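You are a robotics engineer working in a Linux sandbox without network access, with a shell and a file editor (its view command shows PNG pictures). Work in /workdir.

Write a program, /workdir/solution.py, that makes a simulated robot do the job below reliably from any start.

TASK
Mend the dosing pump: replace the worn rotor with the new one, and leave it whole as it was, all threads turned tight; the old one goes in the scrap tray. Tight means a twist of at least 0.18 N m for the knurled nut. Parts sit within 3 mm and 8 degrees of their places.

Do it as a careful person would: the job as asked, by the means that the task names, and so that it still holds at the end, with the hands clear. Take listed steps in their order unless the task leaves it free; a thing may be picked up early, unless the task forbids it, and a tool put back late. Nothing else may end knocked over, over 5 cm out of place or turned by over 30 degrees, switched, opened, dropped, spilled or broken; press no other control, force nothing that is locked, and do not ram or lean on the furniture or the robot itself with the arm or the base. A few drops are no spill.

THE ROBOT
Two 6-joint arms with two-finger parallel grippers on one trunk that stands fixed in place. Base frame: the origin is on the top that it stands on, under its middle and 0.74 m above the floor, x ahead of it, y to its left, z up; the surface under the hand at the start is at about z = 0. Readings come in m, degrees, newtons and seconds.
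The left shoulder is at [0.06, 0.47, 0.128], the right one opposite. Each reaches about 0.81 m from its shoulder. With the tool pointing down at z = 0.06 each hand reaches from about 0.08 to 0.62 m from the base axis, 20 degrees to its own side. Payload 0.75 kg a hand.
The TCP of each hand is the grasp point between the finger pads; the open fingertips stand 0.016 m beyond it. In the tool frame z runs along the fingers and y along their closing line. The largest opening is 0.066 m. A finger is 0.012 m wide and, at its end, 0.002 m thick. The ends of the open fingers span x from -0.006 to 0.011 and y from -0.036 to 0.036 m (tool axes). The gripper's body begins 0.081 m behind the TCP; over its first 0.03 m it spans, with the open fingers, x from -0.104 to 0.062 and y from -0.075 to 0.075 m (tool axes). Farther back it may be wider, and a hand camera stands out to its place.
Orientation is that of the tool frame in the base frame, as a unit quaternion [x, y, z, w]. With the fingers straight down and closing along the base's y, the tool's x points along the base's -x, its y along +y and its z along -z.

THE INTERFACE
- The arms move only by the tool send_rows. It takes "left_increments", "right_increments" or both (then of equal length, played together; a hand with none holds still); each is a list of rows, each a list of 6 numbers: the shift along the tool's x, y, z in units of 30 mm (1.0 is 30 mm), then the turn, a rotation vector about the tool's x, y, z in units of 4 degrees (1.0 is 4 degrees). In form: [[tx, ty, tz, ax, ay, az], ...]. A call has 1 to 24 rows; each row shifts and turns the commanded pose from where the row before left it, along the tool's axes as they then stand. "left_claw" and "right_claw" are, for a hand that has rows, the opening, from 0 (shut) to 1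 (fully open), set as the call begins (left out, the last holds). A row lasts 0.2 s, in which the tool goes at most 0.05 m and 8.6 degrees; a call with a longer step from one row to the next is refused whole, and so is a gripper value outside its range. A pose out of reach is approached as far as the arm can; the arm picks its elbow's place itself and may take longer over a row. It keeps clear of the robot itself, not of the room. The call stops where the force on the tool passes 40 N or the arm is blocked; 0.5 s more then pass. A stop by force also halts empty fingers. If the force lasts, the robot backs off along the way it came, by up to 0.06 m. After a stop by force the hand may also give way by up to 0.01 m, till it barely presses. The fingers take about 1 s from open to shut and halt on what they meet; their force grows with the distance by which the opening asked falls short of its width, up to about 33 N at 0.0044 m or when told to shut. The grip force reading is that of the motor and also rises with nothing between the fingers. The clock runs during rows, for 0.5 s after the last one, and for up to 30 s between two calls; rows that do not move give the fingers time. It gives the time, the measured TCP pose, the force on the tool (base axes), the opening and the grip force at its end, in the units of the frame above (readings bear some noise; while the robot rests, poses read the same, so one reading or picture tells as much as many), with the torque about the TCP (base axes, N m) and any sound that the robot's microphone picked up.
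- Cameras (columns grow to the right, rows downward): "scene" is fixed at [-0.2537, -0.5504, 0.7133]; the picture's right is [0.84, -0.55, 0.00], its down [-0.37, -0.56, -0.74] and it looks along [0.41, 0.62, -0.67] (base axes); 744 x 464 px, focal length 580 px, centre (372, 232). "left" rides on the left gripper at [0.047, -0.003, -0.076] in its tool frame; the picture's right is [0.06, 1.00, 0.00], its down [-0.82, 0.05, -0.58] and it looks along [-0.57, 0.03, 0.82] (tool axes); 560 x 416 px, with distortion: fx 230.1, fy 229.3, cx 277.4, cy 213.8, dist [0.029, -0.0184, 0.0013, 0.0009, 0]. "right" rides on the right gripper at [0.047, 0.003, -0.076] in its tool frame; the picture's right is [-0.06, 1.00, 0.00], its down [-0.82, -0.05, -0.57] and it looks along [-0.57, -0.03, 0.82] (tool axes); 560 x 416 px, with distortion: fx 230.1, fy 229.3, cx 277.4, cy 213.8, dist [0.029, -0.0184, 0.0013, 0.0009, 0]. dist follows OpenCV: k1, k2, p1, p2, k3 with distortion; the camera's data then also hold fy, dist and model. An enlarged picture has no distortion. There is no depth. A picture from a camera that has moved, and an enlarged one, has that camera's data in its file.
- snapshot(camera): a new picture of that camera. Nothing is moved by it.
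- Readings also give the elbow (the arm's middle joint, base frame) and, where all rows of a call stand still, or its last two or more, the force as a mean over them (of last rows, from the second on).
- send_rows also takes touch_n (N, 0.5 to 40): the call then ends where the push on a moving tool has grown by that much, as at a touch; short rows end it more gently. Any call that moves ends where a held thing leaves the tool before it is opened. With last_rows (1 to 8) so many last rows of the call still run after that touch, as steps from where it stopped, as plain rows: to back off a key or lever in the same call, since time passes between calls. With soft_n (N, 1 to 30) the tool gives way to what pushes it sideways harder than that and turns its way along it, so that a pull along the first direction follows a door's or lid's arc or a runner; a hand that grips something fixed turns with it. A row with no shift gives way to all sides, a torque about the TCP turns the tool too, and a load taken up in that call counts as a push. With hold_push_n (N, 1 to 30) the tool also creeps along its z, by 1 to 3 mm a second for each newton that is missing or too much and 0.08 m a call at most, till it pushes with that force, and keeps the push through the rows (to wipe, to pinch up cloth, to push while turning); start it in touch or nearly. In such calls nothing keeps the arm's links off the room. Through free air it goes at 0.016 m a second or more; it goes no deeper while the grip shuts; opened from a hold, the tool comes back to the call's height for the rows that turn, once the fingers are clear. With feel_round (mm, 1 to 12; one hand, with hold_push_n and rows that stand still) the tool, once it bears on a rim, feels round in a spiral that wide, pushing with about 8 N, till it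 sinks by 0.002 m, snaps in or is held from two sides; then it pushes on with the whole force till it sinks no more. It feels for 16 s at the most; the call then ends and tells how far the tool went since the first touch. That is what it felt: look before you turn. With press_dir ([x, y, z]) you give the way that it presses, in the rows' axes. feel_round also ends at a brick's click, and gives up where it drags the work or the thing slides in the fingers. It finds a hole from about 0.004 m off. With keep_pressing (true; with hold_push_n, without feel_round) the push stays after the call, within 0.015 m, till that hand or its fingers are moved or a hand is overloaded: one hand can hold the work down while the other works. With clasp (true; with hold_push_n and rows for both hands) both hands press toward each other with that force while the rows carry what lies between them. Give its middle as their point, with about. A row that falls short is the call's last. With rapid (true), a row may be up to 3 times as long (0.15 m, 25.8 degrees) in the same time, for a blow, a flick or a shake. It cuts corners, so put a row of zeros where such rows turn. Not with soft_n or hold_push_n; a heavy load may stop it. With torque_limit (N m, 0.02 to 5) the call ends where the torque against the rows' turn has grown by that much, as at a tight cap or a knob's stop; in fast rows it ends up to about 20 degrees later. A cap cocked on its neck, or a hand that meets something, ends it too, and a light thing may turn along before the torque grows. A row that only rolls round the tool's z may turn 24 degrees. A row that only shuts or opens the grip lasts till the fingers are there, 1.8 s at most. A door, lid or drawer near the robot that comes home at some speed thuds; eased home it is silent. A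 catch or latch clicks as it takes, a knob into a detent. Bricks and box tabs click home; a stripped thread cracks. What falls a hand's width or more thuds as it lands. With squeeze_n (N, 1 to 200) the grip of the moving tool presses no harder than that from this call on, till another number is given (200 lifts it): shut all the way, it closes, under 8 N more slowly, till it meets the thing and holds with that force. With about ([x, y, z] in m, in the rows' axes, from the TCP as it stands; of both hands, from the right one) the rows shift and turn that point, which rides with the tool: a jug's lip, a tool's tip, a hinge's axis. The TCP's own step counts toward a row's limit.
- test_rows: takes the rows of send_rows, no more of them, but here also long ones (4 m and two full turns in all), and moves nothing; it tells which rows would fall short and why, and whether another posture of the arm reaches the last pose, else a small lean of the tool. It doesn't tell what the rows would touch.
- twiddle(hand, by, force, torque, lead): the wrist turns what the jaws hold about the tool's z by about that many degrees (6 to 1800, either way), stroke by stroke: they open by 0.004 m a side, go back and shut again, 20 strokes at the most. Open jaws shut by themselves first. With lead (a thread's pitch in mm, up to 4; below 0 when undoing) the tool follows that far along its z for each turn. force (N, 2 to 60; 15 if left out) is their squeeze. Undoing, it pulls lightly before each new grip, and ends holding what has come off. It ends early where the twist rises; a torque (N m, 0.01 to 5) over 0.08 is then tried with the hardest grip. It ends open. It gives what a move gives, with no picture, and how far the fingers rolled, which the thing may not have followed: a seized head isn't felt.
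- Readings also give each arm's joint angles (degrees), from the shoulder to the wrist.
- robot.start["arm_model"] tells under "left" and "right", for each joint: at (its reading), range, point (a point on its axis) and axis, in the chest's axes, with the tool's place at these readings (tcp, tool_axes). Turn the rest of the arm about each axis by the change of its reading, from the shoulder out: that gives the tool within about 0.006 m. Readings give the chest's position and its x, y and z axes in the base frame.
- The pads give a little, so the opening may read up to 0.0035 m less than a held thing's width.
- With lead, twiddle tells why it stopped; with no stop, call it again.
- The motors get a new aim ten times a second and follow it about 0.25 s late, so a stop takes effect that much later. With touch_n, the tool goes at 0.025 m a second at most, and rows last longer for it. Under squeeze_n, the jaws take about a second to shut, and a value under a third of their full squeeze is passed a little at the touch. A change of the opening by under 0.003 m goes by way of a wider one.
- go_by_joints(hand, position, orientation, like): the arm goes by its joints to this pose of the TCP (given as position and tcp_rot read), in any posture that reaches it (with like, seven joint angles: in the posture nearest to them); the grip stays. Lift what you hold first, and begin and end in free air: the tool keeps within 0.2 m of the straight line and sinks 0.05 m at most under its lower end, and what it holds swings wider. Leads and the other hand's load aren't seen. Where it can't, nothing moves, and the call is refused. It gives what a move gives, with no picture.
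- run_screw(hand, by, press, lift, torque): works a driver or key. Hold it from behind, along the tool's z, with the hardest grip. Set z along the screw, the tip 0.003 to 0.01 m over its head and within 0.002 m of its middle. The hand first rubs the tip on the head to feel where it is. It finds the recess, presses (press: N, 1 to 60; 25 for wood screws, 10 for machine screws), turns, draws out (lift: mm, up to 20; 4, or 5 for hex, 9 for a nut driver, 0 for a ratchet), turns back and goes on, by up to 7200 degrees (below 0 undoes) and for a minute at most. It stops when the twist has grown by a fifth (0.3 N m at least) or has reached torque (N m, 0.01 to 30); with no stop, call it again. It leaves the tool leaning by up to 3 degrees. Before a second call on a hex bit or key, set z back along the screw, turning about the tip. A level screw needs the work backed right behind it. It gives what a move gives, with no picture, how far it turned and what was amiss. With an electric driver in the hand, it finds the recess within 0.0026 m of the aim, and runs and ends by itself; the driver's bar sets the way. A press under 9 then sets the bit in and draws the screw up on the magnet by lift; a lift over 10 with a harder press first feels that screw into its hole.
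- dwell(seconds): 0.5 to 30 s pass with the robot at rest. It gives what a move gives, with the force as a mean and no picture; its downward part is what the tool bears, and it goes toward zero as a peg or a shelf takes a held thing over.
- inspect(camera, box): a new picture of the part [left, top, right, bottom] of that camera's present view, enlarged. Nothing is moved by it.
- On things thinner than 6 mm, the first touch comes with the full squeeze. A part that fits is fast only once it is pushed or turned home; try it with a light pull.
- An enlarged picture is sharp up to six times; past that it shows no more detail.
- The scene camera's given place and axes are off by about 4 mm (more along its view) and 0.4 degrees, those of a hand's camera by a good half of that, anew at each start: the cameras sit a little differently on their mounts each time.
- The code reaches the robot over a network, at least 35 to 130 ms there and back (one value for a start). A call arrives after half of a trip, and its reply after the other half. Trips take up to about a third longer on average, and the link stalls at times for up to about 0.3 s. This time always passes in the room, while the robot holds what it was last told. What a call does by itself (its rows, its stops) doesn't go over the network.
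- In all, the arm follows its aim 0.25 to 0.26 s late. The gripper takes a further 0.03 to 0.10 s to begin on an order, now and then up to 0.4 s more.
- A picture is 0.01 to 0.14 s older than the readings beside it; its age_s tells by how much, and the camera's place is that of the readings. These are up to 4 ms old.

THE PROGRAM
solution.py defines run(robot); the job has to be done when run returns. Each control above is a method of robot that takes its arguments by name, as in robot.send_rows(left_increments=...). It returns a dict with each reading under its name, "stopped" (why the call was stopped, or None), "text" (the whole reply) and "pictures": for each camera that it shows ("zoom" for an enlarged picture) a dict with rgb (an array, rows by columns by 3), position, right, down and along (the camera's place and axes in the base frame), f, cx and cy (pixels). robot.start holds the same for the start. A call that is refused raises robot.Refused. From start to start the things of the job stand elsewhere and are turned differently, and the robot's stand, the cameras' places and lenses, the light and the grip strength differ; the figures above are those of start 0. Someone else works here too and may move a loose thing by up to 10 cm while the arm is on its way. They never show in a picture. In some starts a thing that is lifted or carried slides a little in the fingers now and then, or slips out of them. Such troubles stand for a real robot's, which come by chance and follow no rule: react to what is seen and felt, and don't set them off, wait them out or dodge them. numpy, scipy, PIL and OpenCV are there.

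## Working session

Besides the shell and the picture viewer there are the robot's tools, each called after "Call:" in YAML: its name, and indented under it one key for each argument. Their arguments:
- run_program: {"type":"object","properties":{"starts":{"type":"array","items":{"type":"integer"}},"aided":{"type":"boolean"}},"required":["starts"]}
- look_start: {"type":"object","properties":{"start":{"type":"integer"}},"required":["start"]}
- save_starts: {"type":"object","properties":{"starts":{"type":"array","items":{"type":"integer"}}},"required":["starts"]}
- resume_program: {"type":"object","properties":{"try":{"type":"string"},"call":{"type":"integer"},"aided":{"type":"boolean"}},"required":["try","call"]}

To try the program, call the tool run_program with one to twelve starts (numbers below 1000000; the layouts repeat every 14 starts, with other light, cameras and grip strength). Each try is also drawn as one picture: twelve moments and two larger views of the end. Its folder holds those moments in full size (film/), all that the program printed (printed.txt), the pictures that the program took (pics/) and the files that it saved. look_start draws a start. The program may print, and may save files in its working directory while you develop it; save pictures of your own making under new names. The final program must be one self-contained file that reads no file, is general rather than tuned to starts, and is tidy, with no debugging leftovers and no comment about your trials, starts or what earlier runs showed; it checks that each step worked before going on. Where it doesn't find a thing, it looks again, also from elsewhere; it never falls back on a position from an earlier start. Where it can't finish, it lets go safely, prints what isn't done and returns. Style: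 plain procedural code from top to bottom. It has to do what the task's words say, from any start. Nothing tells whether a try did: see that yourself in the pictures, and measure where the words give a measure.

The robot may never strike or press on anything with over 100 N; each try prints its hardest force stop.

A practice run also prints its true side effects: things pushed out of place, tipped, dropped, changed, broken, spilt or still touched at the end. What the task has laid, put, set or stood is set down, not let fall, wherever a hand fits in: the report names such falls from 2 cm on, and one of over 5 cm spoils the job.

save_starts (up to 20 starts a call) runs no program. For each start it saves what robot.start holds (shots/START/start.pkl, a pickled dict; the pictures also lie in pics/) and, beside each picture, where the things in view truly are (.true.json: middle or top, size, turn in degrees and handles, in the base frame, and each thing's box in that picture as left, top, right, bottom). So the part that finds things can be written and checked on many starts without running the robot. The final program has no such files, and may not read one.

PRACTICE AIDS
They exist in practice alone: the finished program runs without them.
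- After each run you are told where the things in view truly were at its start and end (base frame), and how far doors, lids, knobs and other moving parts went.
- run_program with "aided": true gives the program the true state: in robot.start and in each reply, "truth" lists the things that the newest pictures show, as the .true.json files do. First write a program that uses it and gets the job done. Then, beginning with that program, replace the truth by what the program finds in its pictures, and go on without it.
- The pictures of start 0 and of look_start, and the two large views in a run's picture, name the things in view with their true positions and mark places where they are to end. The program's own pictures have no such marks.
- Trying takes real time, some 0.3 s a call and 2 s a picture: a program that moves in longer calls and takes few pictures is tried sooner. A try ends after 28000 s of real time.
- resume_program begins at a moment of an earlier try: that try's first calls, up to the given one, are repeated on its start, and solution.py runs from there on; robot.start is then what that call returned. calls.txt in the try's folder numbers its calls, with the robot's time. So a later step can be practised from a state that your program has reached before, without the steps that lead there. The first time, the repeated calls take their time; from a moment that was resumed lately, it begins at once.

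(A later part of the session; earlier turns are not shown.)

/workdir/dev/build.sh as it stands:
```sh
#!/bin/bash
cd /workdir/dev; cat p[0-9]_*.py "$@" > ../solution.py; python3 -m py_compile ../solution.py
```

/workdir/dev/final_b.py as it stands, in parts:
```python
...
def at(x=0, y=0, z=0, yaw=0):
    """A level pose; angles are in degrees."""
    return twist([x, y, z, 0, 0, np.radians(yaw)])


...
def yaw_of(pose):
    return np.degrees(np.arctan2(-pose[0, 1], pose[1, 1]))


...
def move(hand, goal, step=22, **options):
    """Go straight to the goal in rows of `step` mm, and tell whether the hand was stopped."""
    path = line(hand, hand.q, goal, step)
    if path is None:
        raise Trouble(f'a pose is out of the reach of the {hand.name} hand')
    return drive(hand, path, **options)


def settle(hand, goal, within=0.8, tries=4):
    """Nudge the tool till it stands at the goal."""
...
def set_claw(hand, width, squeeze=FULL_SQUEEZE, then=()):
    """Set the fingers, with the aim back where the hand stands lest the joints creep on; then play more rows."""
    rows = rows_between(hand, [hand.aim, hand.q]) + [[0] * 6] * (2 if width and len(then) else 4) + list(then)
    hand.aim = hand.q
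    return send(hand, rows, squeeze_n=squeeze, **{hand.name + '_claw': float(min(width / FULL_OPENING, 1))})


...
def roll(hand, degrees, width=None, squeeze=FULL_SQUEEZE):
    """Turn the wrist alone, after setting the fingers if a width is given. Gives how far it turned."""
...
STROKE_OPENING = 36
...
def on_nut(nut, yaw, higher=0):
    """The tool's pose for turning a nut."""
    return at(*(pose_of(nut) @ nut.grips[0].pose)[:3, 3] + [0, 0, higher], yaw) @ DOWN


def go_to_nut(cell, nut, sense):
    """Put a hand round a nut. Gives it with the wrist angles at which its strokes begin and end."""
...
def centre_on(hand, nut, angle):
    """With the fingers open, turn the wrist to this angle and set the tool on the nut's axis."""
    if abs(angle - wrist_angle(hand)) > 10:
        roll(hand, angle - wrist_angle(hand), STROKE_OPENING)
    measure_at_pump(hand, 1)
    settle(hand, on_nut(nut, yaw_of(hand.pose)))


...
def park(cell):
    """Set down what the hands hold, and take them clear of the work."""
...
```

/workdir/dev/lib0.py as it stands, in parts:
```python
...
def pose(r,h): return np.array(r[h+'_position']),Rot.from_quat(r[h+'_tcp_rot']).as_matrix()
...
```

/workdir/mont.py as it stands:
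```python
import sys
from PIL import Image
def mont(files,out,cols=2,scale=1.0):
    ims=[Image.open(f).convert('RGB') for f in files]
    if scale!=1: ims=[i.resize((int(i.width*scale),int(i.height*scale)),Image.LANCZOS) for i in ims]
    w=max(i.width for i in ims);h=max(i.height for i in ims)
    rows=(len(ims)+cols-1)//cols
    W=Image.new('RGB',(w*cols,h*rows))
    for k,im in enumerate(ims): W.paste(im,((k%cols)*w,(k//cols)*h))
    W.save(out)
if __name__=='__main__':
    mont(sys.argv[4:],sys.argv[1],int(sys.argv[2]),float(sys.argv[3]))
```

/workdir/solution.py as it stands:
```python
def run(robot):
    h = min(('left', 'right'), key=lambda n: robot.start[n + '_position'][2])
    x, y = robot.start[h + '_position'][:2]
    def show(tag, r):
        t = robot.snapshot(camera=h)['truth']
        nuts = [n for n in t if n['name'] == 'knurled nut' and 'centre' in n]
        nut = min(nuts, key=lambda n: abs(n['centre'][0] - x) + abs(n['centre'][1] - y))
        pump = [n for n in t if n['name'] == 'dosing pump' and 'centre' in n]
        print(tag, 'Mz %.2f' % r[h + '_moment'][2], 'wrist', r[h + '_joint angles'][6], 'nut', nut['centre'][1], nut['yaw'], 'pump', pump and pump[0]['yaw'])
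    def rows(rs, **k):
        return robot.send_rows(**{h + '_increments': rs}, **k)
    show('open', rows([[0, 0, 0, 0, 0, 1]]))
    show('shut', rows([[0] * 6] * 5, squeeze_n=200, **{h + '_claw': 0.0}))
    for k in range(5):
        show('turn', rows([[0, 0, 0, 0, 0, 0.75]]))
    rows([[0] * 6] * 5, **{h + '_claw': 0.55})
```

Call:
resume_program:
  try: "039_start718"
  call: 519
  aided: true

```text
start 718: the program ran to its end; ended at 1093 s after 15 calls; force stops 0; side effects: none; picture: runs/041_start718/film.png
truly, at the start (base frame, m): dosing pump middle [0.165, -0.005, 0.05], turned -91.0 degrees; new rotor middle [0.183, 0.173, 0.02], turned 94.0 degrees; pump cover middle [0.165, -0.005, 0.094], turned -91.0 degrees; knurled nut middle [0.166, 0.041, 0.104], turned -91.0 degrees; knurled nut middle [0.165, -0.051, 0.104], turned -91.0 degrees; worn rotor middle [0.165, -0.005, 0.082], turned -91.0 degrees; scrap tray top [0.154, -0.222, 0.004], turned -89.0 degrees; dosing pump leaflet middle [0.408, -0.062, 0.133], turned -96.0 degrees; scrap tray middle [0.154, -0.222, 0.015], turned -89.0 degrees; spares tray middle [0.156, 0.247, 0.007], turned -96.0 degrees
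truly, at the end (base frame, m): dosing pump middle [0.175, 0.009, 0.05], turned -90.0 degrees; new rotor middle [0.191, 0.006, 0.087], turned 93.0 degrees; pump cover middle [0.208, 0.084, 0.078], turned 38.0 degrees; knurled nut middle [0.209, 0.172, 0.02], turned -26.0 degrees; worn rotor middle [0.16, -0.228, 0.02], turned -177.0 degrees; scrap tray top [0.154, -0.222, 0.004], turned -89.0 degrees; spares tray middle [0.156, 0.247, 0.007], turned -96.0 degrees; dosing pump leaflet middle [0.408, -0.062, 0.133], turned -96.0 degrees; scrap tray middle [0.154, -0.222, 0.015], turned -89.0 degrees
open Mz 0.07 wrist 110.3 nut -0.015 -84.0 pump -90.0
shut Mz -0.01 wrist 110.1 nut -0.015 -84.0 pump -90.0
turn Mz 0.03 wrist 107.4 nut -0.015 -84.0 pump -90.0
turn Mz 0.03 wrist 104.4 nut -0.015 -84.0 pump -90.0
turn Mz 0.03 wrist 101.3 nut -0.015 -84.0 pump -90.0
turn Mz -0.05 wrist 98.1 nut -0.015 -84.0 pump -90.0
turn Mz 0.03 wrist 95.4 nut -0.015 -84.0 pump -90.0
```

Call:
resume_program:
  try: "039_start723"
  call: 469
  aided: true

```text
start 723: the program ran to its end; ended at 1009 s after 15 calls; force stops 1, the hardest at 46 N; side effects: doser cover is still touched; picture: runs/042_start723/film.png
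truly, at the start (base frame, m): dosing pump middle [0.134, 0.008, 0.05], turned -97.0 degrees; new rotor middle [0.066, 0.209, 0.02], turned 95.0 degrees; pump cover middle [0.134, 0.008, 0.094], turned -97.0 degrees; knurled nut middle [0.139, 0.054, 0.104], turned -97.0 degrees; knurled nut middle [0.128, -0.038, 0.104], turned -97.0 degrees; worn rotor middle [0.134, 0.008, 0.082], turned -97.0 degrees; scrap tray top [0.176, -0.238, 0.004], turned -90.0 degrees; dosing pump leaflet middle [0.395, 0.041, 0.133], turned -87.0 degrees; scrap tray middle [0.176, -0.238, 0.015], turned -90.0 degrees; spares tray middle [0.095, 0.279, 0.007], turned -68.0 degrees
truly, at the end (base frame, m): dosing pump middle [0.139, 0.024, 0.05], turned -100.0 degrees; new rotor middle [0.139, 0.024, 0.082], turned 80.0 degrees; pump cover middle [0.139, 0.026, 0.094], turned -100.0 degrees; knurled nut middle [0.19, 0.153, 0.016], turned -105.0 degrees; knurled nut middle [0.139, -0.129, 0.016], turned 83.0 degrees; worn rotor middle [0.179, -0.241, 0.02], turned -90.0 degrees; scrap tray top [0.176, -0.238, 0.004], turned -90.0 degrees; scrap tray middle [0.176, -0.238, 0.015], turned -90.0 degrees; dosing pump leaflet middle [0.395, 0.041, 0.133], turned -87.0 degrees; spares tray middle [0.095, 0.279, 0.007], turned -68.0 degrees
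open Mz 0.11 wrist -145.5 nut -0.129 83.0 pump -100.0
shut Mz 0.06 wrist -144.6 nut -0.129 83.0 pump -100.0
turn Mz 0.04 wrist -141.9 nut -0.129 83.0 pump -100.0
turn Mz 0.07 wrist -139.0 nut -0.129 83.0 pump -100.0
turn Mz 0.03 wrist -136.1 nut -0.129 83.0 pump -100.0
turn Mz 0.00 wrist -132.8 nut -0.129 83.0 pump -100.0
turn Mz 0.06 wrist -130.3 nut -0.129 83.0 pump -100.0
```

```bash
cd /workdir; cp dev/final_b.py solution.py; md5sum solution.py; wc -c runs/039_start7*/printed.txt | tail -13
```

```text
c06c24b3a33de698759cc7b95f97009b  solution.py
0 runs/039_start712/printed.txt
0 runs/039_start713/printed.txt
0 runs/039_start714/printed.txt
0 runs/039_start715/printed.txt
0 runs/039_start716/printed.txt
0 runs/039_start717/printed.txt
0 runs/039_start718/printed.txt
0 runs/039_start719/printed.txt
0 runs/039_start720/printed.txt
0 runs/039_start721/printed.txt
0 runs/039_start722/printed.txt
0 runs/039_start723/printed.txt
0 total
```

View /workdir/runs/039_start718/film.png

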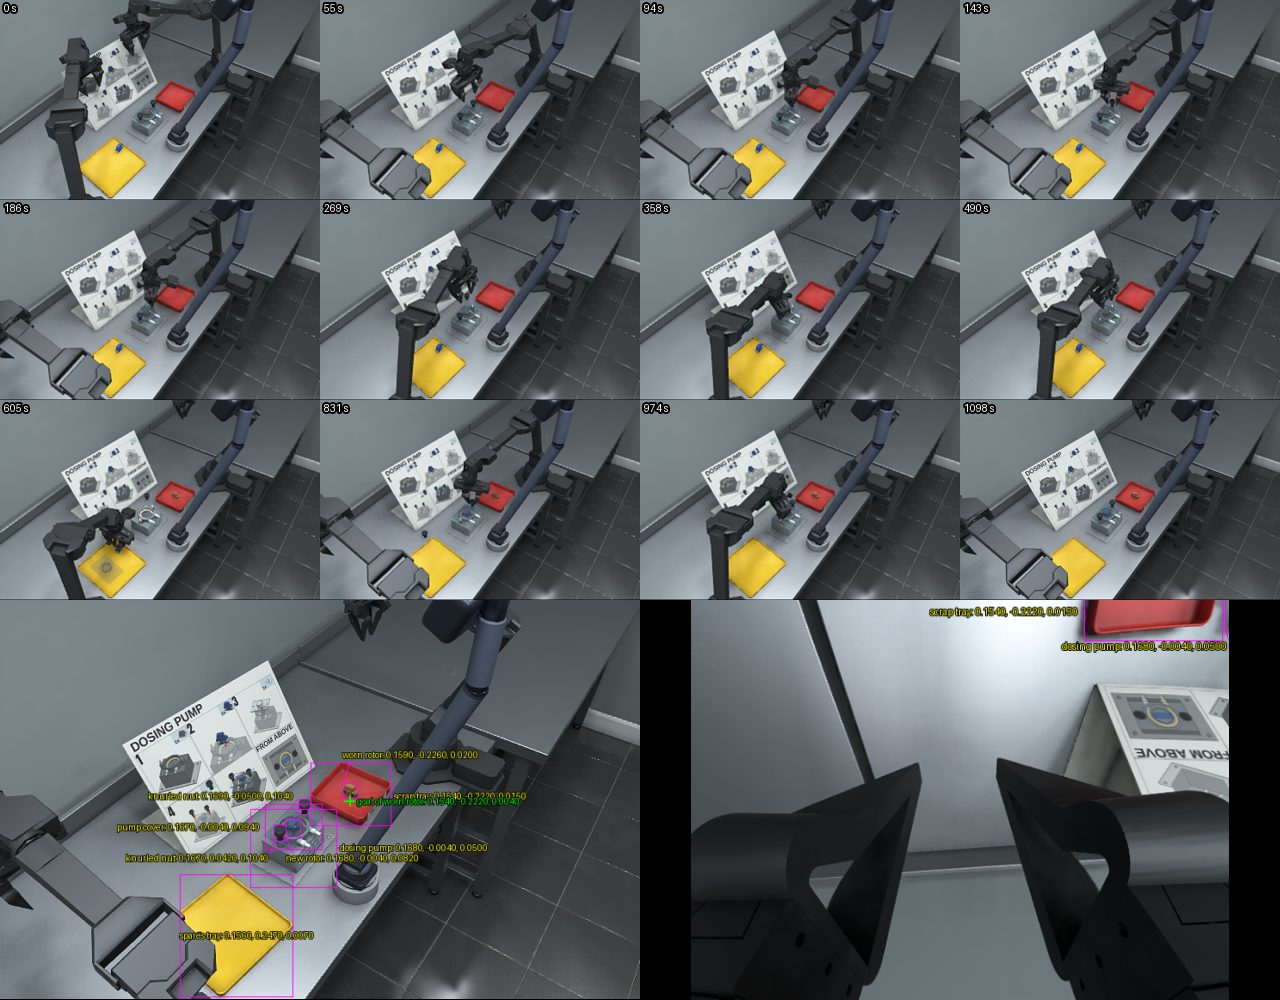

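View /workdir/runs/039_start723/film.png

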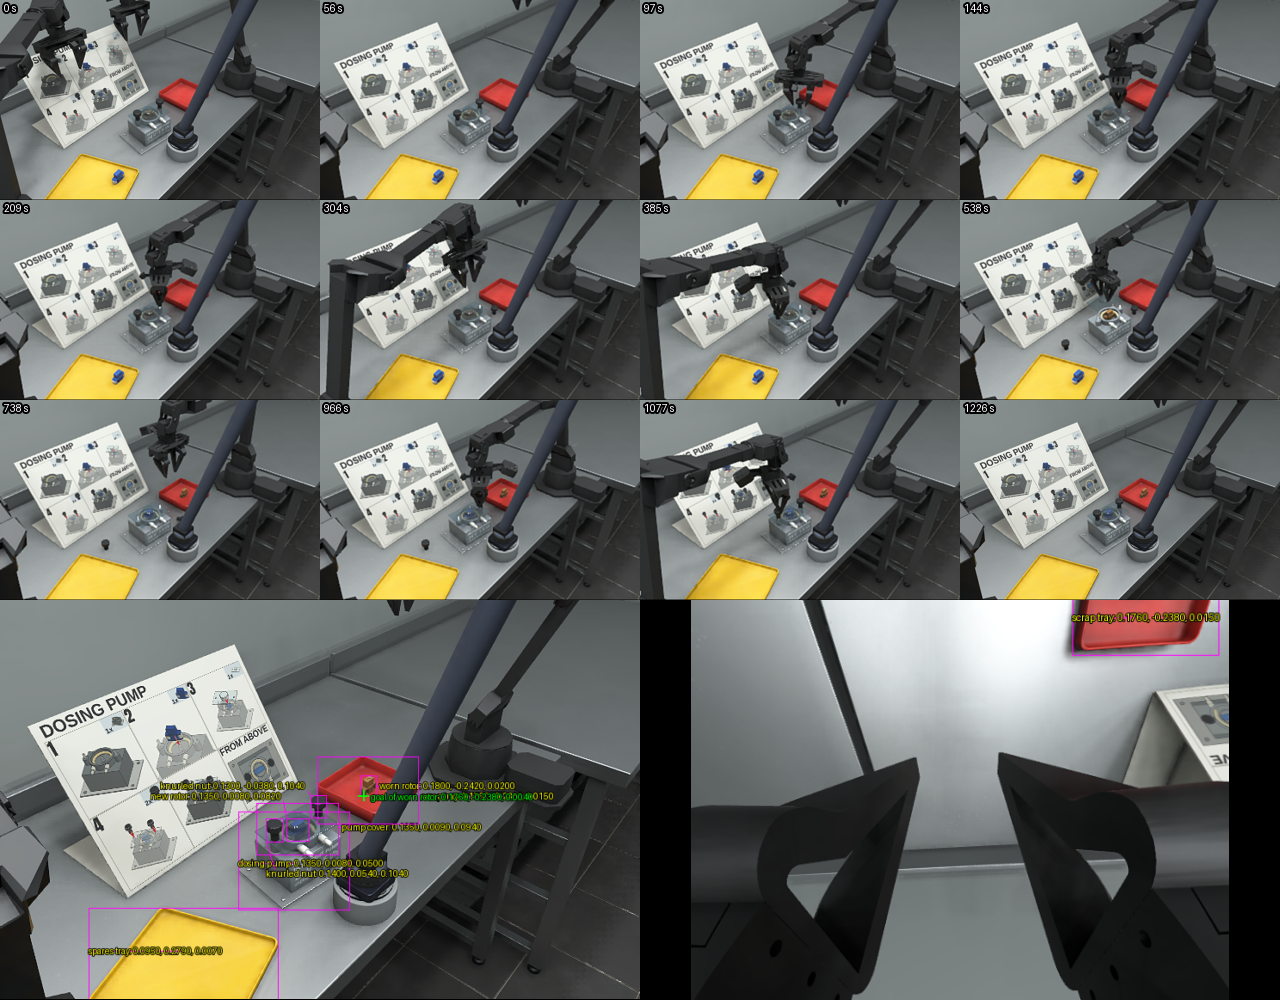

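```bash
cd /workdir/dev; cat > xt.py <<'E'


# DEV ONLY: after the job, feel at what twist each nut truly moves on
_finish = finish
def finish(cell):
    _finish(cell)
    for nut in cell.nuts:
        hand, first, last = go_to_nut(cell, nut, 1)
        centre_on(hand, nut, first)
        free = []
        for _ in range(5):
            roll(hand, 6)
            free.append(hand.twist)
        settle(hand, on_nut(nut, yaw_of(hand.pose)))
        def angle():
            t = cell.robot.snapshot(camera=hand.name)['truth']
            n = min((n for n in t if n['name'] == 'knurled nut' and 'centre' in n), key=lambda n: norm(np.array(n['centre'][:2]) * 1000 - hand.pose[:2, 3]))
            p = [n for n in t if n['name'] == 'dosing pump' and 'centre' in n][0]
            return round((n['yaw'] - p['yaw'] + 180) % 360 - 180)
        a0 = angle()
        set_claw(hand, 0)
        out = [f'shut:{a0 - angle()}']
        for _ in range(7):
            roll(hand, 3)
            d = a0 - angle()
            out.append(f'{hand.twist:.2f}:{d}')
            if d >= 5 or hand.twist > 0.52:
                break
        print('nut at', a0, 'free %.2f' % np.mean(free), *out)
        set_claw(hand, STROKE_OPENING)
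        move(hand, at(z=25) @ hand.pose, step=6)
    park(cell)
E
./build.sh xt.py; diff final_b.py ../solution.py | head -3
```

```text
1579a1580,1611
> 
> 
```

Call:
run_program:
  starts: [715,718,723,716,720,724,725,726]
  aided: true

```text
start 715: the program ran to its end; ended at 949 s after 604 calls; force stops 1, the hardest at 41 N; side effects: none; picture: runs/043_start715/film.png
truly, at the start (base frame, m): dosing pump middle [0.16, 0.123, 0.05], turned -86.0 degrees; new rotor middle [0.063, 0.103, 0.016], turned -84.0 degrees; pump cover middle [0.16, 0.123, 0.094], turned -86.0 degrees; knurled nut middle [0.157, 0.169, 0.104], turned -86.0 degrees; knurled nut middle [0.164, 0.077, 0.104], turned -86.0 degrees; worn rotor middle [0.16, 0.123, 0.082], turned -86.0 degrees; scrap tray top [0.147, -0.176, 0.004], turned -104.0 degrees; spares tray middle [0.25, 0.378, 0.007], turned -67.0 degrees; scrap tray middle [0.147, -0.176, 0.015], turned -104.0 degrees
truly, at the end (base frame, m): dosing pump middle [0.16, 0.124, 0.05], turned -86.0 degrees; new rotor middle [0.159, 0.124, 0.082], turned -87.0 degrees; pump cover middle [0.16, 0.125, 0.094], turned -86.0 degrees; knurled nut middle [0.157, 0.17, 0.104], turned -132.0 degrees; knurled nut middle [0.163, 0.078, 0.104], turned 160.0 degrees; worn rotor middle [0.143, -0.187, 0.02], turned -104.0 degrees; scrap tray top [0.147, -0.176, 0.004], turned -104.0 degrees; spares tray middle [0.25, 0.378, 0.007], turned -67.0 degrees; scrap tray middle [0.147, -0.176, 0.015], turned -104.0 degrees
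nut at -108 free 0.01 shut:0 0.43:0 0.41:3 0.47:6
nut at -40 free 0.01 shut:0 0.38:0 0.41:3 0.44:6

start 718: the program ran to its end; ended at 888 s after 569 calls; force stops 0; side effects: none; picture: runs/043_start718/film.png
truly, at the start (base frame, m): dosing pump middle [0.165, -0.005, 0.05], turned -91.0 degrees; new rotor middle [0.183, 0.173, 0.02], turned 94.0 degrees; pump cover middle [0.165, -0.005, 0.094], turned -91.0 degrees; knurled nut middle [0.166, 0.041, 0.104], turned -91.0 degrees; knurled nut middle [0.165, -0.051, 0.104], turned -91.0 degrees; worn rotor middle [0.165, -0.005, 0.082], turned -91.0 degrees; scrap tray top [0.154, -0.222, 0.004], turned -89.0 degrees; dosing pump leaflet middle [0.408, -0.062, 0.133], turned -96.0 degrees; scrap tray middle [0.154, -0.222, 0.015], turned -89.0 degrees; spares tray middle [0.156, 0.247, 0.007], turned -96.0 degrees
truly, at the end (base frame, m): dosing pump middle [0.164, -0.006, 0.05], turned -92.0 degrees; new rotor middle [0.164, -0.006, 0.082], turned 88.0 degrees; pump cover middle [0.164, -0.006, 0.094], turned -91.0 degrees; knurled nut middle [0.165, 0.04, 0.104], turned -144.0 degrees; knurled nut middle [0.163, -0.052, 0.104], turned 147.0 degrees; worn rotor middle [0.155, -0.226, 0.02], turned -177.0 degrees; scrap tray top [0.154, -0.222, 0.004], turned -89.0 degrees; spares tray middle [0.156, 0.247, 0.007], turned -96.0 degrees; scrap tray middle [0.154, -0.222, 0.015], turned -89.0 degrees
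nut at -116 free 0.02 shut:0 0.46:1 0.44:3 0.48:6
nut at -45 free -0.01 shut:0 0.37:0 0.45:3 0.50:4 0.51:6

start 723: the program ran to its end; ended at 960 s after 628 calls; force stops 0; side effects: none; picture: runs/043_start723/film.png
truly, at the start (base frame, m): dosing pump middle [0.134, 0.008, 0.05], turned -97.0 degrees; new rotor middle [0.066, 0.209, 0.02], turned 95.0 degrees; pump cover middle [0.134, 0.008, 0.094], turned -97.0 degrees; knurled nut middle [0.139, 0.054, 0.104], turned -97.0 degrees; knurled nut middle [0.128, -0.038, 0.104], turned -97.0 degrees; worn rotor middle [0.134, 0.008, 0.082], turned -97.0 degrees; scrap tray top [0.176, -0.238, 0.004], turned -90.0 degrees; dosing pump leaflet middle [0.395, 0.041, 0.133], turned -87.0 degrees; scrap tray middle [0.176, -0.238, 0.015], turned -90.0 degrees; spares tray middle [0.095, 0.279, 0.007], turned -68.0 degrees
truly, at the end (base frame, m): dosing pump middle [0.135, 0.007, 0.05], turned -96.0 degrees; new rotor middle [0.135, 0.008, 0.082], turned 83.0 degrees; pump cover middle [0.136, 0.008, 0.094], turned -96.0 degrees; knurled nut middle [0.14, 0.053, 0.104], turned -154.0 degrees; knurled nut middle [0.13, -0.038, 0.104], turned -158.0 degrees; worn rotor middle [0.181, -0.244, 0.02], turned -89.0 degrees; scrap tray top [0.176, -0.238, 0.004], turned -90.0 degrees; scrap tray middle [0.176, -0.238, 0.015], turned -90.0 degrees; spares tray middle [0.095, 0.279, 0.007], turned -68.0 degrees
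nut at -56 free 0.04 shut:0 0.37:0 0.47:3 0.46:6
nut at -53 free 0.00 shut:0 0.42:0 0.45:3 0.45:5

start 716: the program ran to its end; ended at 930 s after 590 calls; force stops 0; side effects: none; picture: runs/043_start716/film.png
truly, at the start (base frame, m): dosing pump middle [0.155, 0.002, 0.05], turned -87.0 degrees; new rotor middle [0.13, 0.276, 0.02], turned -150.0 degrees; pump cover middle [0.155, 0.002, 0.094], turned -87.0 degrees; knurled nut middle [0.153, 0.048, 0.104], turned -87.0 degrees; knurled nut middle [0.158, -0.044, 0.104], turned -87.0 degrees; worn rotor middle [0.155, 0.002, 0.082], turned -87.0 degrees; scrap tray top [0.163, -0.218, 0.004], turned -108.0 degrees; dosing pump leaflet middle [0.394, -0.037, 0.133], turned -91.0 degrees; scrap tray middle [0.163, -0.218, 0.015], turned -108.0 degrees; spares tray middle [0.109, 0.272, 0.007], turned -99.0 degrees
truly, at the end (base frame, m): dosing pump middle [0.155, 0.002, 0.05], turned -86.0 degrees; new rotor middle [0.156, 0.002, 0.082], turned -87.0 degrees; pump cover middle [0.155, 0.003, 0.094], turned -85.0 degrees; knurled nut middle [0.152, 0.048, 0.104], turned -141.0 degrees; knurled nut middle [0.158, -0.044, 0.104], turned -141.0 degrees; worn rotor middle [0.153, -0.222, 0.02], turned 162.0 degrees; scrap tray top [0.163, -0.217, 0.004], turned -108.0 degrees; spares tray middle [0.109, 0.272, 0.007], turned -99.0 degrees; scrap tray middle [0.163, -0.217, 0.015], turned -108.0 degrees
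nut at -48 free 0.05 shut:0 0.35:0 0.40:3 0.45:6
nut at -48 free 0.01 shut:1 0.37:1 0.45:4 0.47:7

start 720: the program ran to its end; ended at 841 s after 542 calls; force stops 0; side effects: none; picture: runs/043_start720/film.png
truly, at the start (base frame, m): dosing pump middle [0.118, -0.117, 0.05], turned -92.0 degrees; new rotor middle [0.139, 0.131, 0.02], turned 121.0 degrees; pump cover middle [0.118, -0.117, 0.094], turned -92.0 degrees; knurled nut middle [0.12, -0.071, 0.104], turned -92.0 degrees; knurled nut middle [0.117, -0.163, 0.104], turned -92.0 degrees; worn rotor middle [0.118, -0.117, 0.082], turned -92.0 degrees; scrap tray top [0.243, -0.354, 0.004], turned -118.0 degrees; scrap tray middle [0.243, -0.354, 0.015], turned -118.0 degrees
truly, at the end (base frame, m): dosing pump middle [0.117, -0.119, 0.05], turned -93.0 degrees; new rotor middle [0.117, -0.119, 0.082], turned 88.0 degrees; pump cover middle [0.116, -0.118, 0.094], turned -93.0 degrees; knurled nut middle [0.12, -0.073, 0.104], turned -144.0 degrees; knurled nut middle [0.115, -0.165, 0.104], turned -146.0 degrees; worn rotor middle [0.246, -0.358, 0.02], turned -118.0 degrees; scrap tray top [0.243, -0.354, 0.004], turned -118.0 degrees; scrap tray middle [0.243, -0.354, 0.015], turned -118.0 degrees
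nut at -48 free 0.00 shut:0 0.35:0 0.43:3 0.48:5
nut at -46 free -0.01 shut:0 0.40:0 0.46:3 0.51:5

start 724: the program ran to its end; ended at 573 s after 327 calls; force stops 0; side effects: none; picture: runs/043_start724/film.png
truly, at the start (base frame, m): dosing pump middle [0.157, 0.036, 0.05], turned 79.0 degrees; new rotor middle [0.038, -0.274, 0.02], turned 145.0 degrees; pump cover middle [0.157, 0.036, 0.094], turned 79.0 degrees; knurled nut middle [0.148, -0.009, 0.104], turned 79.0 degrees; knurled nut middle [0.166, 0.081, 0.104], turned 79.0 degrees; worn rotor middle [0.157, 0.036, 0.082], turned 79.0 degrees; scrap tray top [0.064, 0.274, 0.004], turned 97.0 degrees; scrap tray middle [0.064, 0.274, 0.015], turned 97.0 degrees; spares tray middle [0.103, -0.258, 0.007], turned 111.0 degrees
truly, at the end (base frame, m): dosing pump middle [0.157, 0.036, 0.05], turned 78.0 degrees; new rotor middle [0.157, 0.036, 0.082], turned 79.0 degrees; pump cover middle [0.158, 0.037, 0.094], turned 79.0 degrees; knurled nut middle [0.126, -0.1, 0.016], turned 84.0 degrees; knurled nut middle [0.058, 0.06, 0.011], turned 46.0 degrees; worn rotor middle [0.06, 0.274, 0.02], turned 97.0 degrees; scrap tray top [0.064, 0.274, 0.004], turned 97.0 degrees; spares tray middle [0.103, -0.258, 0.007], turned 111.0 degrees; scrap tray middle [0.064, 0.274, 0.015], turned 97.0 degrees
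Stopped because no hand can take the nut to its place. Not done: fit and tighten the first nut; fit and tighten the second nut; get clear and check the scrap tray

start 725: the program ran to its end; ended at 938 s after 578 calls; force stops 0; side effects: none; picture: runs/043_start725/film.png
truly, at the start (base frame, m): dosing pump middle [0.153, 0.019, 0.05], turned -60.0 degrees; new rotor middle [0.191, 0.245, 0.02], turned -132.0 degrees; pump cover middle [0.153, 0.019, 0.094], turned -60.0 degrees; knurled nut middle [0.13, 0.059, 0.104], turned -60.0 degrees; knurled nut middle [0.176, -0.021, 0.104], turned -60.0 degrees; worn rotor middle [0.153, 0.019, 0.082], turned -60.0 degrees; scrap tray top [0.142, -0.216, 0.004], turned -115.0 degrees; dosing pump leaflet middle [0.392, -0.064, 0.133], turned -93.0 degrees; spares tray middle [0.119, 0.278, 0.007], turned -91.0 degrees; scrap tray middle [0.142, -0.216, 0.015], turned -115.0 degrees
truly, at the end (base frame, m): dosing pump middle [0.153, 0.017, 0.05], turned -60.0 degrees; new rotor middle [0.153, 0.017, 0.082], turned -60.0 degrees; pump cover middle [0.153, 0.016, 0.094], turned -60.0 degrees; knurled nut middle [0.13, 0.057, 0.104], turned -157.0 degrees; knurled nut middle [0.176, -0.023, 0.104], turned -127.0 degrees; worn rotor middle [0.143, -0.213, 0.02], turned -115.0 degrees; scrap tray top [0.142, -0.216, 0.004], turned -115.0 degrees; spares tray middle [0.119, 0.278, 0.007], turned -91.0 degrees; scrap tray middle [0.142, -0.216, 0.015], turned -115.0 degrees
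nut at -60 free 0.02 shut:0 0.39:1 0.41:4 0.41:6
nut at -90 free 0.03 shut:0 0.27:1 0.39:4 0.40:6

start 726: the program ran to its end; ended at 959 s after 586 calls; force stops 0; side effects: none; picture: runs/043_start726/film.png
truly, at the start (base frame, m): dosing pump middle [0.12, 0.039, 0.05], turned 91.0 degrees; new rotor middle [0.122, -0.251, 0.02], turned 137.0 degrees; pump cover middle [0.12, 0.039, 0.094], turned 91.0 degrees; knurled nut middle [0.12, -0.007, 0.104], turned 91.0 degrees; knurled nut middle [0.119, 0.085, 0.104], turned 91.0 degrees; worn rotor middle [0.12, 0.039, 0.082], turned 91.0 degrees; scrap tray top [0.12, 0.231, 0.004], turned 90.0 degrees; scrap tray middle [0.12, 0.231, 0.015], turned 90.0 degrees; spares tray middle [0.129, -0.247, 0.007], turned 71.0 degrees
truly, at the end (base frame, m): dosing pump middle [0.119, 0.041, 0.05], turned 91.0 degrees; new rotor middle [0.12, 0.04, 0.082], turned 92.0 degrees; pump cover middle [0.119, 0.04, 0.094], turned 91.0 degrees; knurled nut middle [0.121, -0.005, 0.104], turned 16.0 degrees; knurled nut middle [0.118, 0.087, 0.104], turned 42.0 degrees; worn rotor middle [0.125, 0.233, 0.02], turned 89.0 degrees; scrap tray top [0.12, 0.231, 0.004], turned 90.0 degrees; spares tray middle [0.129, -0.247, 0.007], turned 71.0 degrees; scrap tray middle [0.12, 0.231, 0.015], turned 90.0 degrees
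nut at -43 free -0.00 shut:0 0.44:1 0.50:3 0.56:6
nut at -69 free 0.01 shut:0 0.44:1 0.46:3 0.50:6
```

```bash
cd /workdir; cp dev/final_b.py solution.py; ls runs/043_start724 runs/043_start724/film; ls runs/043_start724/pics | tail -40; tail -42 runs/043_start724/calls.txt | tr '\n' ';'
```

```text
runs/043_start724:
calls.txt
film
film.png
pics
printed.txt
solution.py

runs/043_start724/film:
00_0s.png
01_27s.png
02_51s.png
03_83s.png
04_112s.png
05_147s.png
06_196s.png
07_248s.png
08_310s.png
09_384s.png
10_476s.png
11_573s.png
308_zoom.json
308_zoom.png
315_zoom.json
315_zoom.png
318_zoom.json
318_zoom.png
319_zoom.json
319_zoom.png
324_zoom.json
324_zoom.png
325_zoom.json
325_zoom.png
327_zoom.json
327_zoom.png
333_zoom.json
333_zoom.png
337_zoom.json
337_zoom.png
341_zoom.json
341_zoom.png
343_zoom.json
343_zoom.png
344_zoom.json
344_zoom.png
350_zoom.json
350_zoom.png
353_zoom.json
353_zoom.png
354_zoom.json
354_zoom.png
360_zoom.json
360_zoom.png
361_zoom.json
361_zoom.png
366_zoom.json
366_zoom.png
367_zoom.json
367_zoom.png
368_zoom.json
368_zoom.png
286 480.2 s inspect;287 481.9 s send_rows;288 482.7 s send_rows;289 483.5 s send_rows;290 484.3 s send_rows;291 485.1 s send_rows;292 485.1 s inspect;293 487.0 s send_rows;294 489.2 s send_rows;295 490.7 s send_rows;296 490.8 s inspect;297 492.9 s send_rows;298 496.1 s send_rows;299 496.8 s send_rows;300 496.9 s inspect;301 498.2 s send_rows;302 498.3 s inspect;303 498.6 s inspect;304 499.9 s send_rows;305 500.7 s send_rows;306 502.0 s send_rows;307 504.4 s send_rows;308 504.5 s inspect;309 506.4 s send_rows;310 507.9 s send_rows;311 508.0 s inspect;312 508.4 s inspect;313 510.6 s send_rows;314 516.1 s send_rows;315 518.1 s send_rows;316 523.0 s send_rows;317 523.8 s send_rows;318 523.9 s inspect;319 524.0 s inspect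;320 525.8 s send_rows;321 529.0 s send_rows;322 533.4 s send_rows;323 533.5 s inspect;324 534.0 s inspect;325 538.3 s inspect;326 572.2 s send_rows;327 573.0 s send_rows;
```

View /workdir/runs/043_start724/film.png

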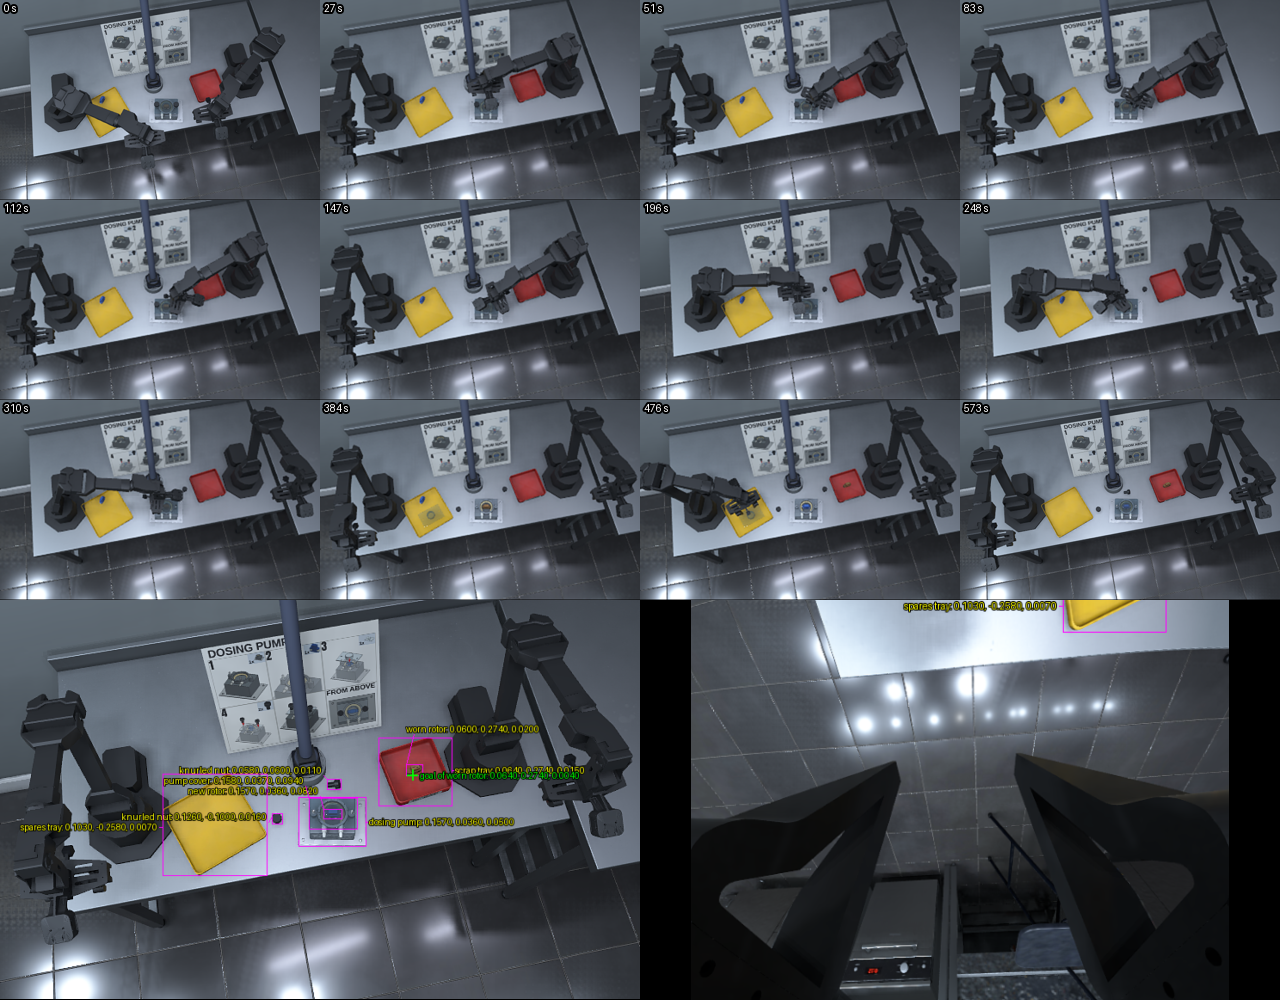

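```bash
cd /workdir/dev; cat x27.py; cat mock.py; cat xs.py; cat xd.py; cat xr.py
```

```text
import sys
src=open('mock.py').read().replace("if __name__=='__main__':","if 0:"); exec(src)
def state(path,n):
    R=Mock(n%14); R.L=layout(n%14); cell=Record(robot=R,blocked=[]); cell.scene=prepared(R.start['pictures']['scene'],camera_pose(R.start['pictures']['scene']))
    cell.hands=[new_hand(cell,h) for h in('left','right')]; list_things(cell)
    things,hands,*_=pickle.load(open(path,'rb')); every=cell.things+cell.hands
    for t,(v,on) in zip(cell.things,things): t.pose=v['pose']; t.on=None if on is None else every[on]
    return cell
def shoved(cell,part,rng,margin):
    P0=part.pose; solids=obstacles(cell,[part]); pts=surroundings(part.shape,at(),0)[::3]; pts=np.vstack([pts,part.shape.corners])
    for _ in range(300):
        a=rng.uniform(0,6.28); r=rng.uniform(35,100); tilt=0; yaw=rng.normal(0,25)
        if part.round: tilt=rng.choice([0,73,73,90,90,180]); yaw=rng.uniform(0,360)
        sh=lambda d:at(d*np.cos(a),d*np.sin(a))@P0
        if min(room(solids,apply(sh(d),part.shape.corners)+[0,0,2]).min() for d in np.arange(5,r,5))<0: continue
        P=at(*sh(r)[:2,3],0,yaw_of(P0)+yaw); P=at(z=floor_at(cell,P))@P@resting(part,tilt)
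        if room(solids,apply(P,part.shape.corners)).min()>margin: return P
RUNS={0:'035_start168',1:'036_start183',2:'035_start170',3:'035_start171',4:'035_start172',5:'035_start173',6:'035_start174',7:'036_start189',8:'036_start190',9:'035_start177',10:'035_start178',11:'035_start179',12:'035_start180',13:'035_start181'}
def cases(N,count,margin=6):
    rng=np.random.default_rng(N)
    for ck,k in ((5,0),(6,2),(7,3),(8,4)):
        cell=state(f'/workdir/runs/{RUNS[N]}/ck{ck}.pkl',N); part=cell.parts[k]; P0=part.pose
        for P in [shoved(cell,part,rng,margin) for _ in range(count)]:
            if P is None: continue
            part.pose=P; yield cell,part,P0
def near(cell,part):
    c=corners_of(part); names=['trunk','mast','f1','f2']+[t.name for t in known(cell,[part]) for _ in t.shape.bulk]; r=[room([x],c).min() for x in obstacles(cell,[part])]
    return names[np.argmin(r)],round(min(r))
if __name__=='__main__':
  TOT={}
  for N in eval(sys.argv[1]):
    for cell,part,P0 in cases(N,int(sys.argv[2])):
        w=ways_to_hold(cell,part); t=TOT.setdefault(f'{part.name}{toppled(part)}',[0,0]); t[0]+=1; t[1]+=not w
        if not w: print(N,part.name,P0[:2,3].round(),'->',part.pose[:2,3].round(),round(yaw_of(part.pose)),toppled(part),near(cell,part),flush=True)
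  print(TOT)
exec(open('lib.py').read())
import sys,traceback,os
class Refused(Exception): pass
class Mock:
    Refused=Refused
    def __init__(s,n):
        s.start=shot(n); s.r=dict(s.start); s.clock=0; s.calls=0; s.cell=None; s.slow=0; s.worst=(99,''); s.width=25; s.low=99
    def send_rows(s,**k):
        name=[n for n in('left','right') if n+'_increments' in k][0]; hand=[h for h in s.cell.hands if h.name==name][0]
        rows=k[name+'_increments']; assert 1<=len(rows)<=24,len(rows)
        T=forward(hand,hand.q)[0]; q=hand.q
        for r in rows:
            r=np.array(r)*np.r_[[30]*3,[np.radians(4)]*3]
            assert norm(r[:3])<50 and (np.degrees(norm(r[3:]))<8.6 or norm(r[:5])==0 and np.degrees(abs(r[5]))<=24),r
            T=T@twist(r); q=solve(hand,T,q); assert q is not None
            assert (q>hand.limits[:,0]).all() and (q<hand.limits[:,1]).all(), np.degrees(q)
            c=room(fixed_solids(s.cell)+placed(s.cell.leaflet.shape.bulk,s.L['dosing pump leaflet']),apply(T,np.vstack(GRIPPER_BODY))).min()
            if c<s.worst[0]: s.worst=(round(c),fmt(T))
            s.low=min(s.low,apply(T,np.vstack(GRIPPER_BODY))[:,2].min())
        s.clock+=.2*len(rows)+.6; s.calls+=1
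        a=np.zeros(7); a[JOINTS]=np.degrees(q)
        s.r.update({name+'_position':T[:3,3]/1000,name+'_tcp_rot':Rotation.from_matrix(T[:3,:3]).as_quat(),name+'_joint angles':a,'stopped':None})
        if name+'_claw' in k:
            o=k[name+'_claw']*66
            s.r[name+'_opening']=(o or s.width)/1000
        nut=min(s.cell.nuts,key=lambda n:gap(pose_of(n),T)) if s.cell.pump.pose is not None else None
        s.r[name+'_moment']=[0,0,0.5 if nut is not None and nut.on is s.cell.pump and nut.pose[2,3]<88.01 else 0.05]
        return dict(s.r)
def drive(hand,path,**o):
    for f in range(0,len(path),24): send(hand,rows_between(hand,[hand.q]+path[f:f+24]),**o); hand.aim=hand.q
    return False
_lt=list_things
def list_things(cell): cell.robot.cell=cell; _lt(cell)
def find(cell,t,*a,**k):
    if t.name in os.environ.get('MISS','').split(','): return False
    t.pose=cell.robot.L[{'pump':'dosing pump','leaflet':'dosing pump leaflet'}.get(t.name,t.name)]; return True
def measure_hand(hand,n=0): hand.measured_at=hand.q; return True
def measure_mount(h): return True
def measure_scene(c): pass
def finish(cell): park(cell)
def sight(hand,part,*a): return pose_of(part) if part.on is not None or not part.grips else at(z=floor_at(hand.cell,part.pose)-corners_of(part)[:,2].min())@part.pose
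_take=take
def take(part,way):
    way.hand.cell.robot.width=way.grip.width; _take(part,way)
_bring=bring
def bring(cell,part,goals):
    t=time.time(); hand,goal=_bring(cell,part,goals)
    LOG.append(f"{part.name.split()[0]}:{hand.name[0]}r{hand.grip.rank}"+(f'L{hand.grip.lean}' if hand.grip.lean else '')+f"y{yaw_of(hand.pose):.0f}>({goal[0,3]:.0f},{goal[1,3]:.0f},{goal[2,3]:.0f})"+(f' T{time.time()-t:.0f}' if time.time()-t>8 else '')); return hand,goal
_put=put_down
def put_down(hand,goal):
    if sys._getframe(1).f_code.co_name=='bring': LOG.append(f'RELAY {hand.name[0]} {fmt(goal)}')
    EXTRA.append((apply(goal,hand.part.shape.corners),(0,160,0) if hand.name=='left' else (200,0,200))); _put(hand,goal)
_g=go_to_nut
def go_to_nut(*a):
    a[0].robot.width=25; r=_g(*a)
    if a[2]<0: LOG.append(f'span{r[1]},{r[2]}')
    return r
def trouble_init(s,*a): Exception.__init__(s,*a); LOG.append('TROUBLE '+a[0]+' @'+sys._getframe(1).f_code.co_name)
Trouble.__init__=trouble_init
LOG=[]; EXTRA=[]
if __name__=='__main__':
  for n in eval(sys.argv[1]):
    R=Mock(n); R.L=layout(n); LOG.clear(); EXTRA.clear(); t=time.time()
    try: run(R)
    except Exception as e: LOG.append(traceback.format_exc()[-700:])
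    print(n,f'{R.clock:.0f}s {R.calls}c real{time.time()-t:.0f} worst{R.worst[0]}',' '.join(LOG),flush=True)
    if len(sys.argv)>2:
        import map as M
        cv2.imwrite(f'/tmp/map{n}.png',cv2.resize(cv2.putText(M.mapim(R.L,EXTRA),str(n),(5,25),0,.9,(0,0,0),2),None,fx=.7,fy=.7,interpolation=cv2.INTER_AREA))


rng = np.random.default_rng(int(time.time() * 1000) % 2 ** 31)
def fake(name):
    def f(cell):
        part = cell.nuts[name] if isinstance(name, int) else getattr(cell, name)
        if part.on is not None: return
        for _ in range(300):
            a, r = rng.uniform(0, 6.28), rng.uniform(35, 100); P0 = part.pose
            P = at(P0[0, 3] + r * np.cos(a), P0[1, 3] + r * np.sin(a), 0, yaw_of(P0) + rng.normal(0, 25)); P = at(z=floor_at(cell, P)) @ P
            if room(obstacles(cell, [part]), apply(P, part.shape.corners)).min() > 3:
                part.pose = P
                if ways_to_hold(cell, part): say('FAKE', part.name, fmt(P0), fmt(P)); return
                part.pose = P0
    return f
D.before = {5: fake('new'), 6: fake('cover'), 7: fake(0), 8: fake(1)}
DROPS = {(133, 1): (1, .7), (160, 123): (3, .8), (155, 2): (4, .6), (162, 21): (5, .3), (165, -5): (6, .3), (153, 1): (7, .3), (150, 32): (5, None),
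         (163, -18): (5, .9), (134, 8): (2, None), (157, 36): (3, None), (153, 19): (4, None), (130, 16): (8, .9)}
_drive = drive
D.dropped = False
def drive(hand, path, **o):
    if not hasattr(D, 'scenario'):
        c = [t for t in hand.cell.robot.start['truth'] if t['name'] == 'dosing pump' and 'centre' in t]
        if not c: c = D.last.get('dosing pump')
        if c: D.scenario = DROPS[min(DROPS, key=lambda k: norm(np.subtract(k, np.array(c[0]['centre'][:2]) * 1000)))]
    if hand.part is not None and not D.dropped and D.step == D.scenario[0]:
        f = D.scenario[1]
        if f is None or gap(tool_pose(hand, path[-1]), hand.pose) > 40:
            k = max(int(len(path) * (f or 0.9)), 1); D.dropped = True
            _drive(hand, path[:k], **o); say('DROP', hand.part.name, fmt(pose_of(hand.part)))
            for w in (hand.opening + 8, 0):
                r = hand.cell.robot.send_rows(**{hand.name + '_increments': [[0] * 6] * 4, hand.name + '_claw': w / 66})
            return _drive(hand, path[k:] or path[-1:], **o)
    return _drive(hand, path, **o)
D.resume = '/workdir/runs/025_start8/ck7.pkl'
def tighten(cell, nut): raise Enough
```

```bash
cd /workdir; P=runs/043_start724/pics; python3 mont.py /tmp/m1.png 3 0.8 $P/360_zoom.png $P/361_zoom.png $P/366_zoom.png $P/367_zoom.png $P/368_zoom.png; ls runs/035_start178 | head -30; ls shots | tr '\n' ' '; cat dev/lib.py; nproc
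```

```text
calls.txt
ck0.pkl
ck1.pkl
ck2.pkl
ck3.pkl
ck4.pkl
ck5.pkl
ck6.pkl
ck7.pkl
ck8.pkl
ck9.pkl
film.png
log.txt
o
printed.txt
solution.py
0 1 10 11 12 13 14 15 16 17 18 19 2 20 21 22 23 24 25 26 27 29 3 31 34 38 4 40 45 5 6 7 8 9 import glob,json,pickle,time
for f in sorted(glob.glob('/workdir/dev/p[0-9]_*.py')): exec(compile(open(f).read(),f,'exec'))
np.set_printoptions(precision=2, suppress=True, linewidth=170)
STARTS=list(range(28))+[29,31,34,38,40,45]
def shot(s): return pickle.load(open(f'/workdir/shots/{s}/start.pkl','rb'))
def layout(s):
    out={}
    for k in STARTS:
        if k%14==s%14:
            for cam in ('scene','left','right'):
                for t in json.load(open(f'/workdir/shots/{k}/pics/000_{cam}.true.json'))['things']:
                    if 'centre' in t: out[t['name']]=at(t['centre'][0]*1000,t['centre'][1]*1000,t['foot_top_z'][0]*1000,t['yaw'])
    return out
def draw(im,pic,shape,pose,col=(255,0,0),k=1):
    for a,b in pixels(pic,apply(pose,shape.ends)): cv2.line(im,tuple(((a+.5)*k).round().astype(int).tolist()),tuple(((b+.5)*k).round().astype(int).tolist()),col,1)
def fmt(T): return f'[{T[0,3]:.1f} {T[1,3]:.1f} {T[2,3]:.1f} yaw {yaw_of(T):.1f} tilt {min(tilt_of(T),180-tilt_of(T)):.1f}]'
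_layout=layout
def layout(s):
    out=_layout(s); k=s%14
    if k==6: out['spares tray']=at(73,176,0,-94); out['scrap tray']=at(243,-354,0,-118)
    if k in(3,6,10,12): out['dosing pump leaflet']={3:at(-187,80,0,94),6:at(384,-10,0,-88),10:at(-179,10,0,90),12:at(-160,80,0,89)}[k]
    return out
PARKED=[3,6,8,9,10,15,23,26]
def parked(s,cam):
    d=pickle.load(open(f'/workdir/runs/022_start{s}/parked.pkl','rb')); p=d[cam]; pic=prepared(p,camera_pose(p))
    if cam!='scene': pic.hiders=placed(model(hiders=finger_corners(66,75,3)),d[cam+'_tool'])
    return pic
def saved(path):
    """a search saved by dbg.py -> (pic, dict)"""
    import os
    from PIL import Image
    d=pickle.load(open(path,'rb')); run=os.path.dirname(os.path.dirname(os.path.abspath(path)))
    fs=sorted((f for f in glob.glob(run+'/pics/*.png') if not os.path.basename(f).startswith('000')),key=lambda f:int(os.path.basename(f).split('_')[0]))
    rgb=np.array(Image.open(fs[d['n']-1]).convert('RGB'))
    pic=prepared(dict(rgb=rgb,f=d['f'],cx=d['centre'][0]+.5,cy=d['centre'][1]+.5),d['pose']); pic.hiders=d['hiders']
    return pic,d
2
```

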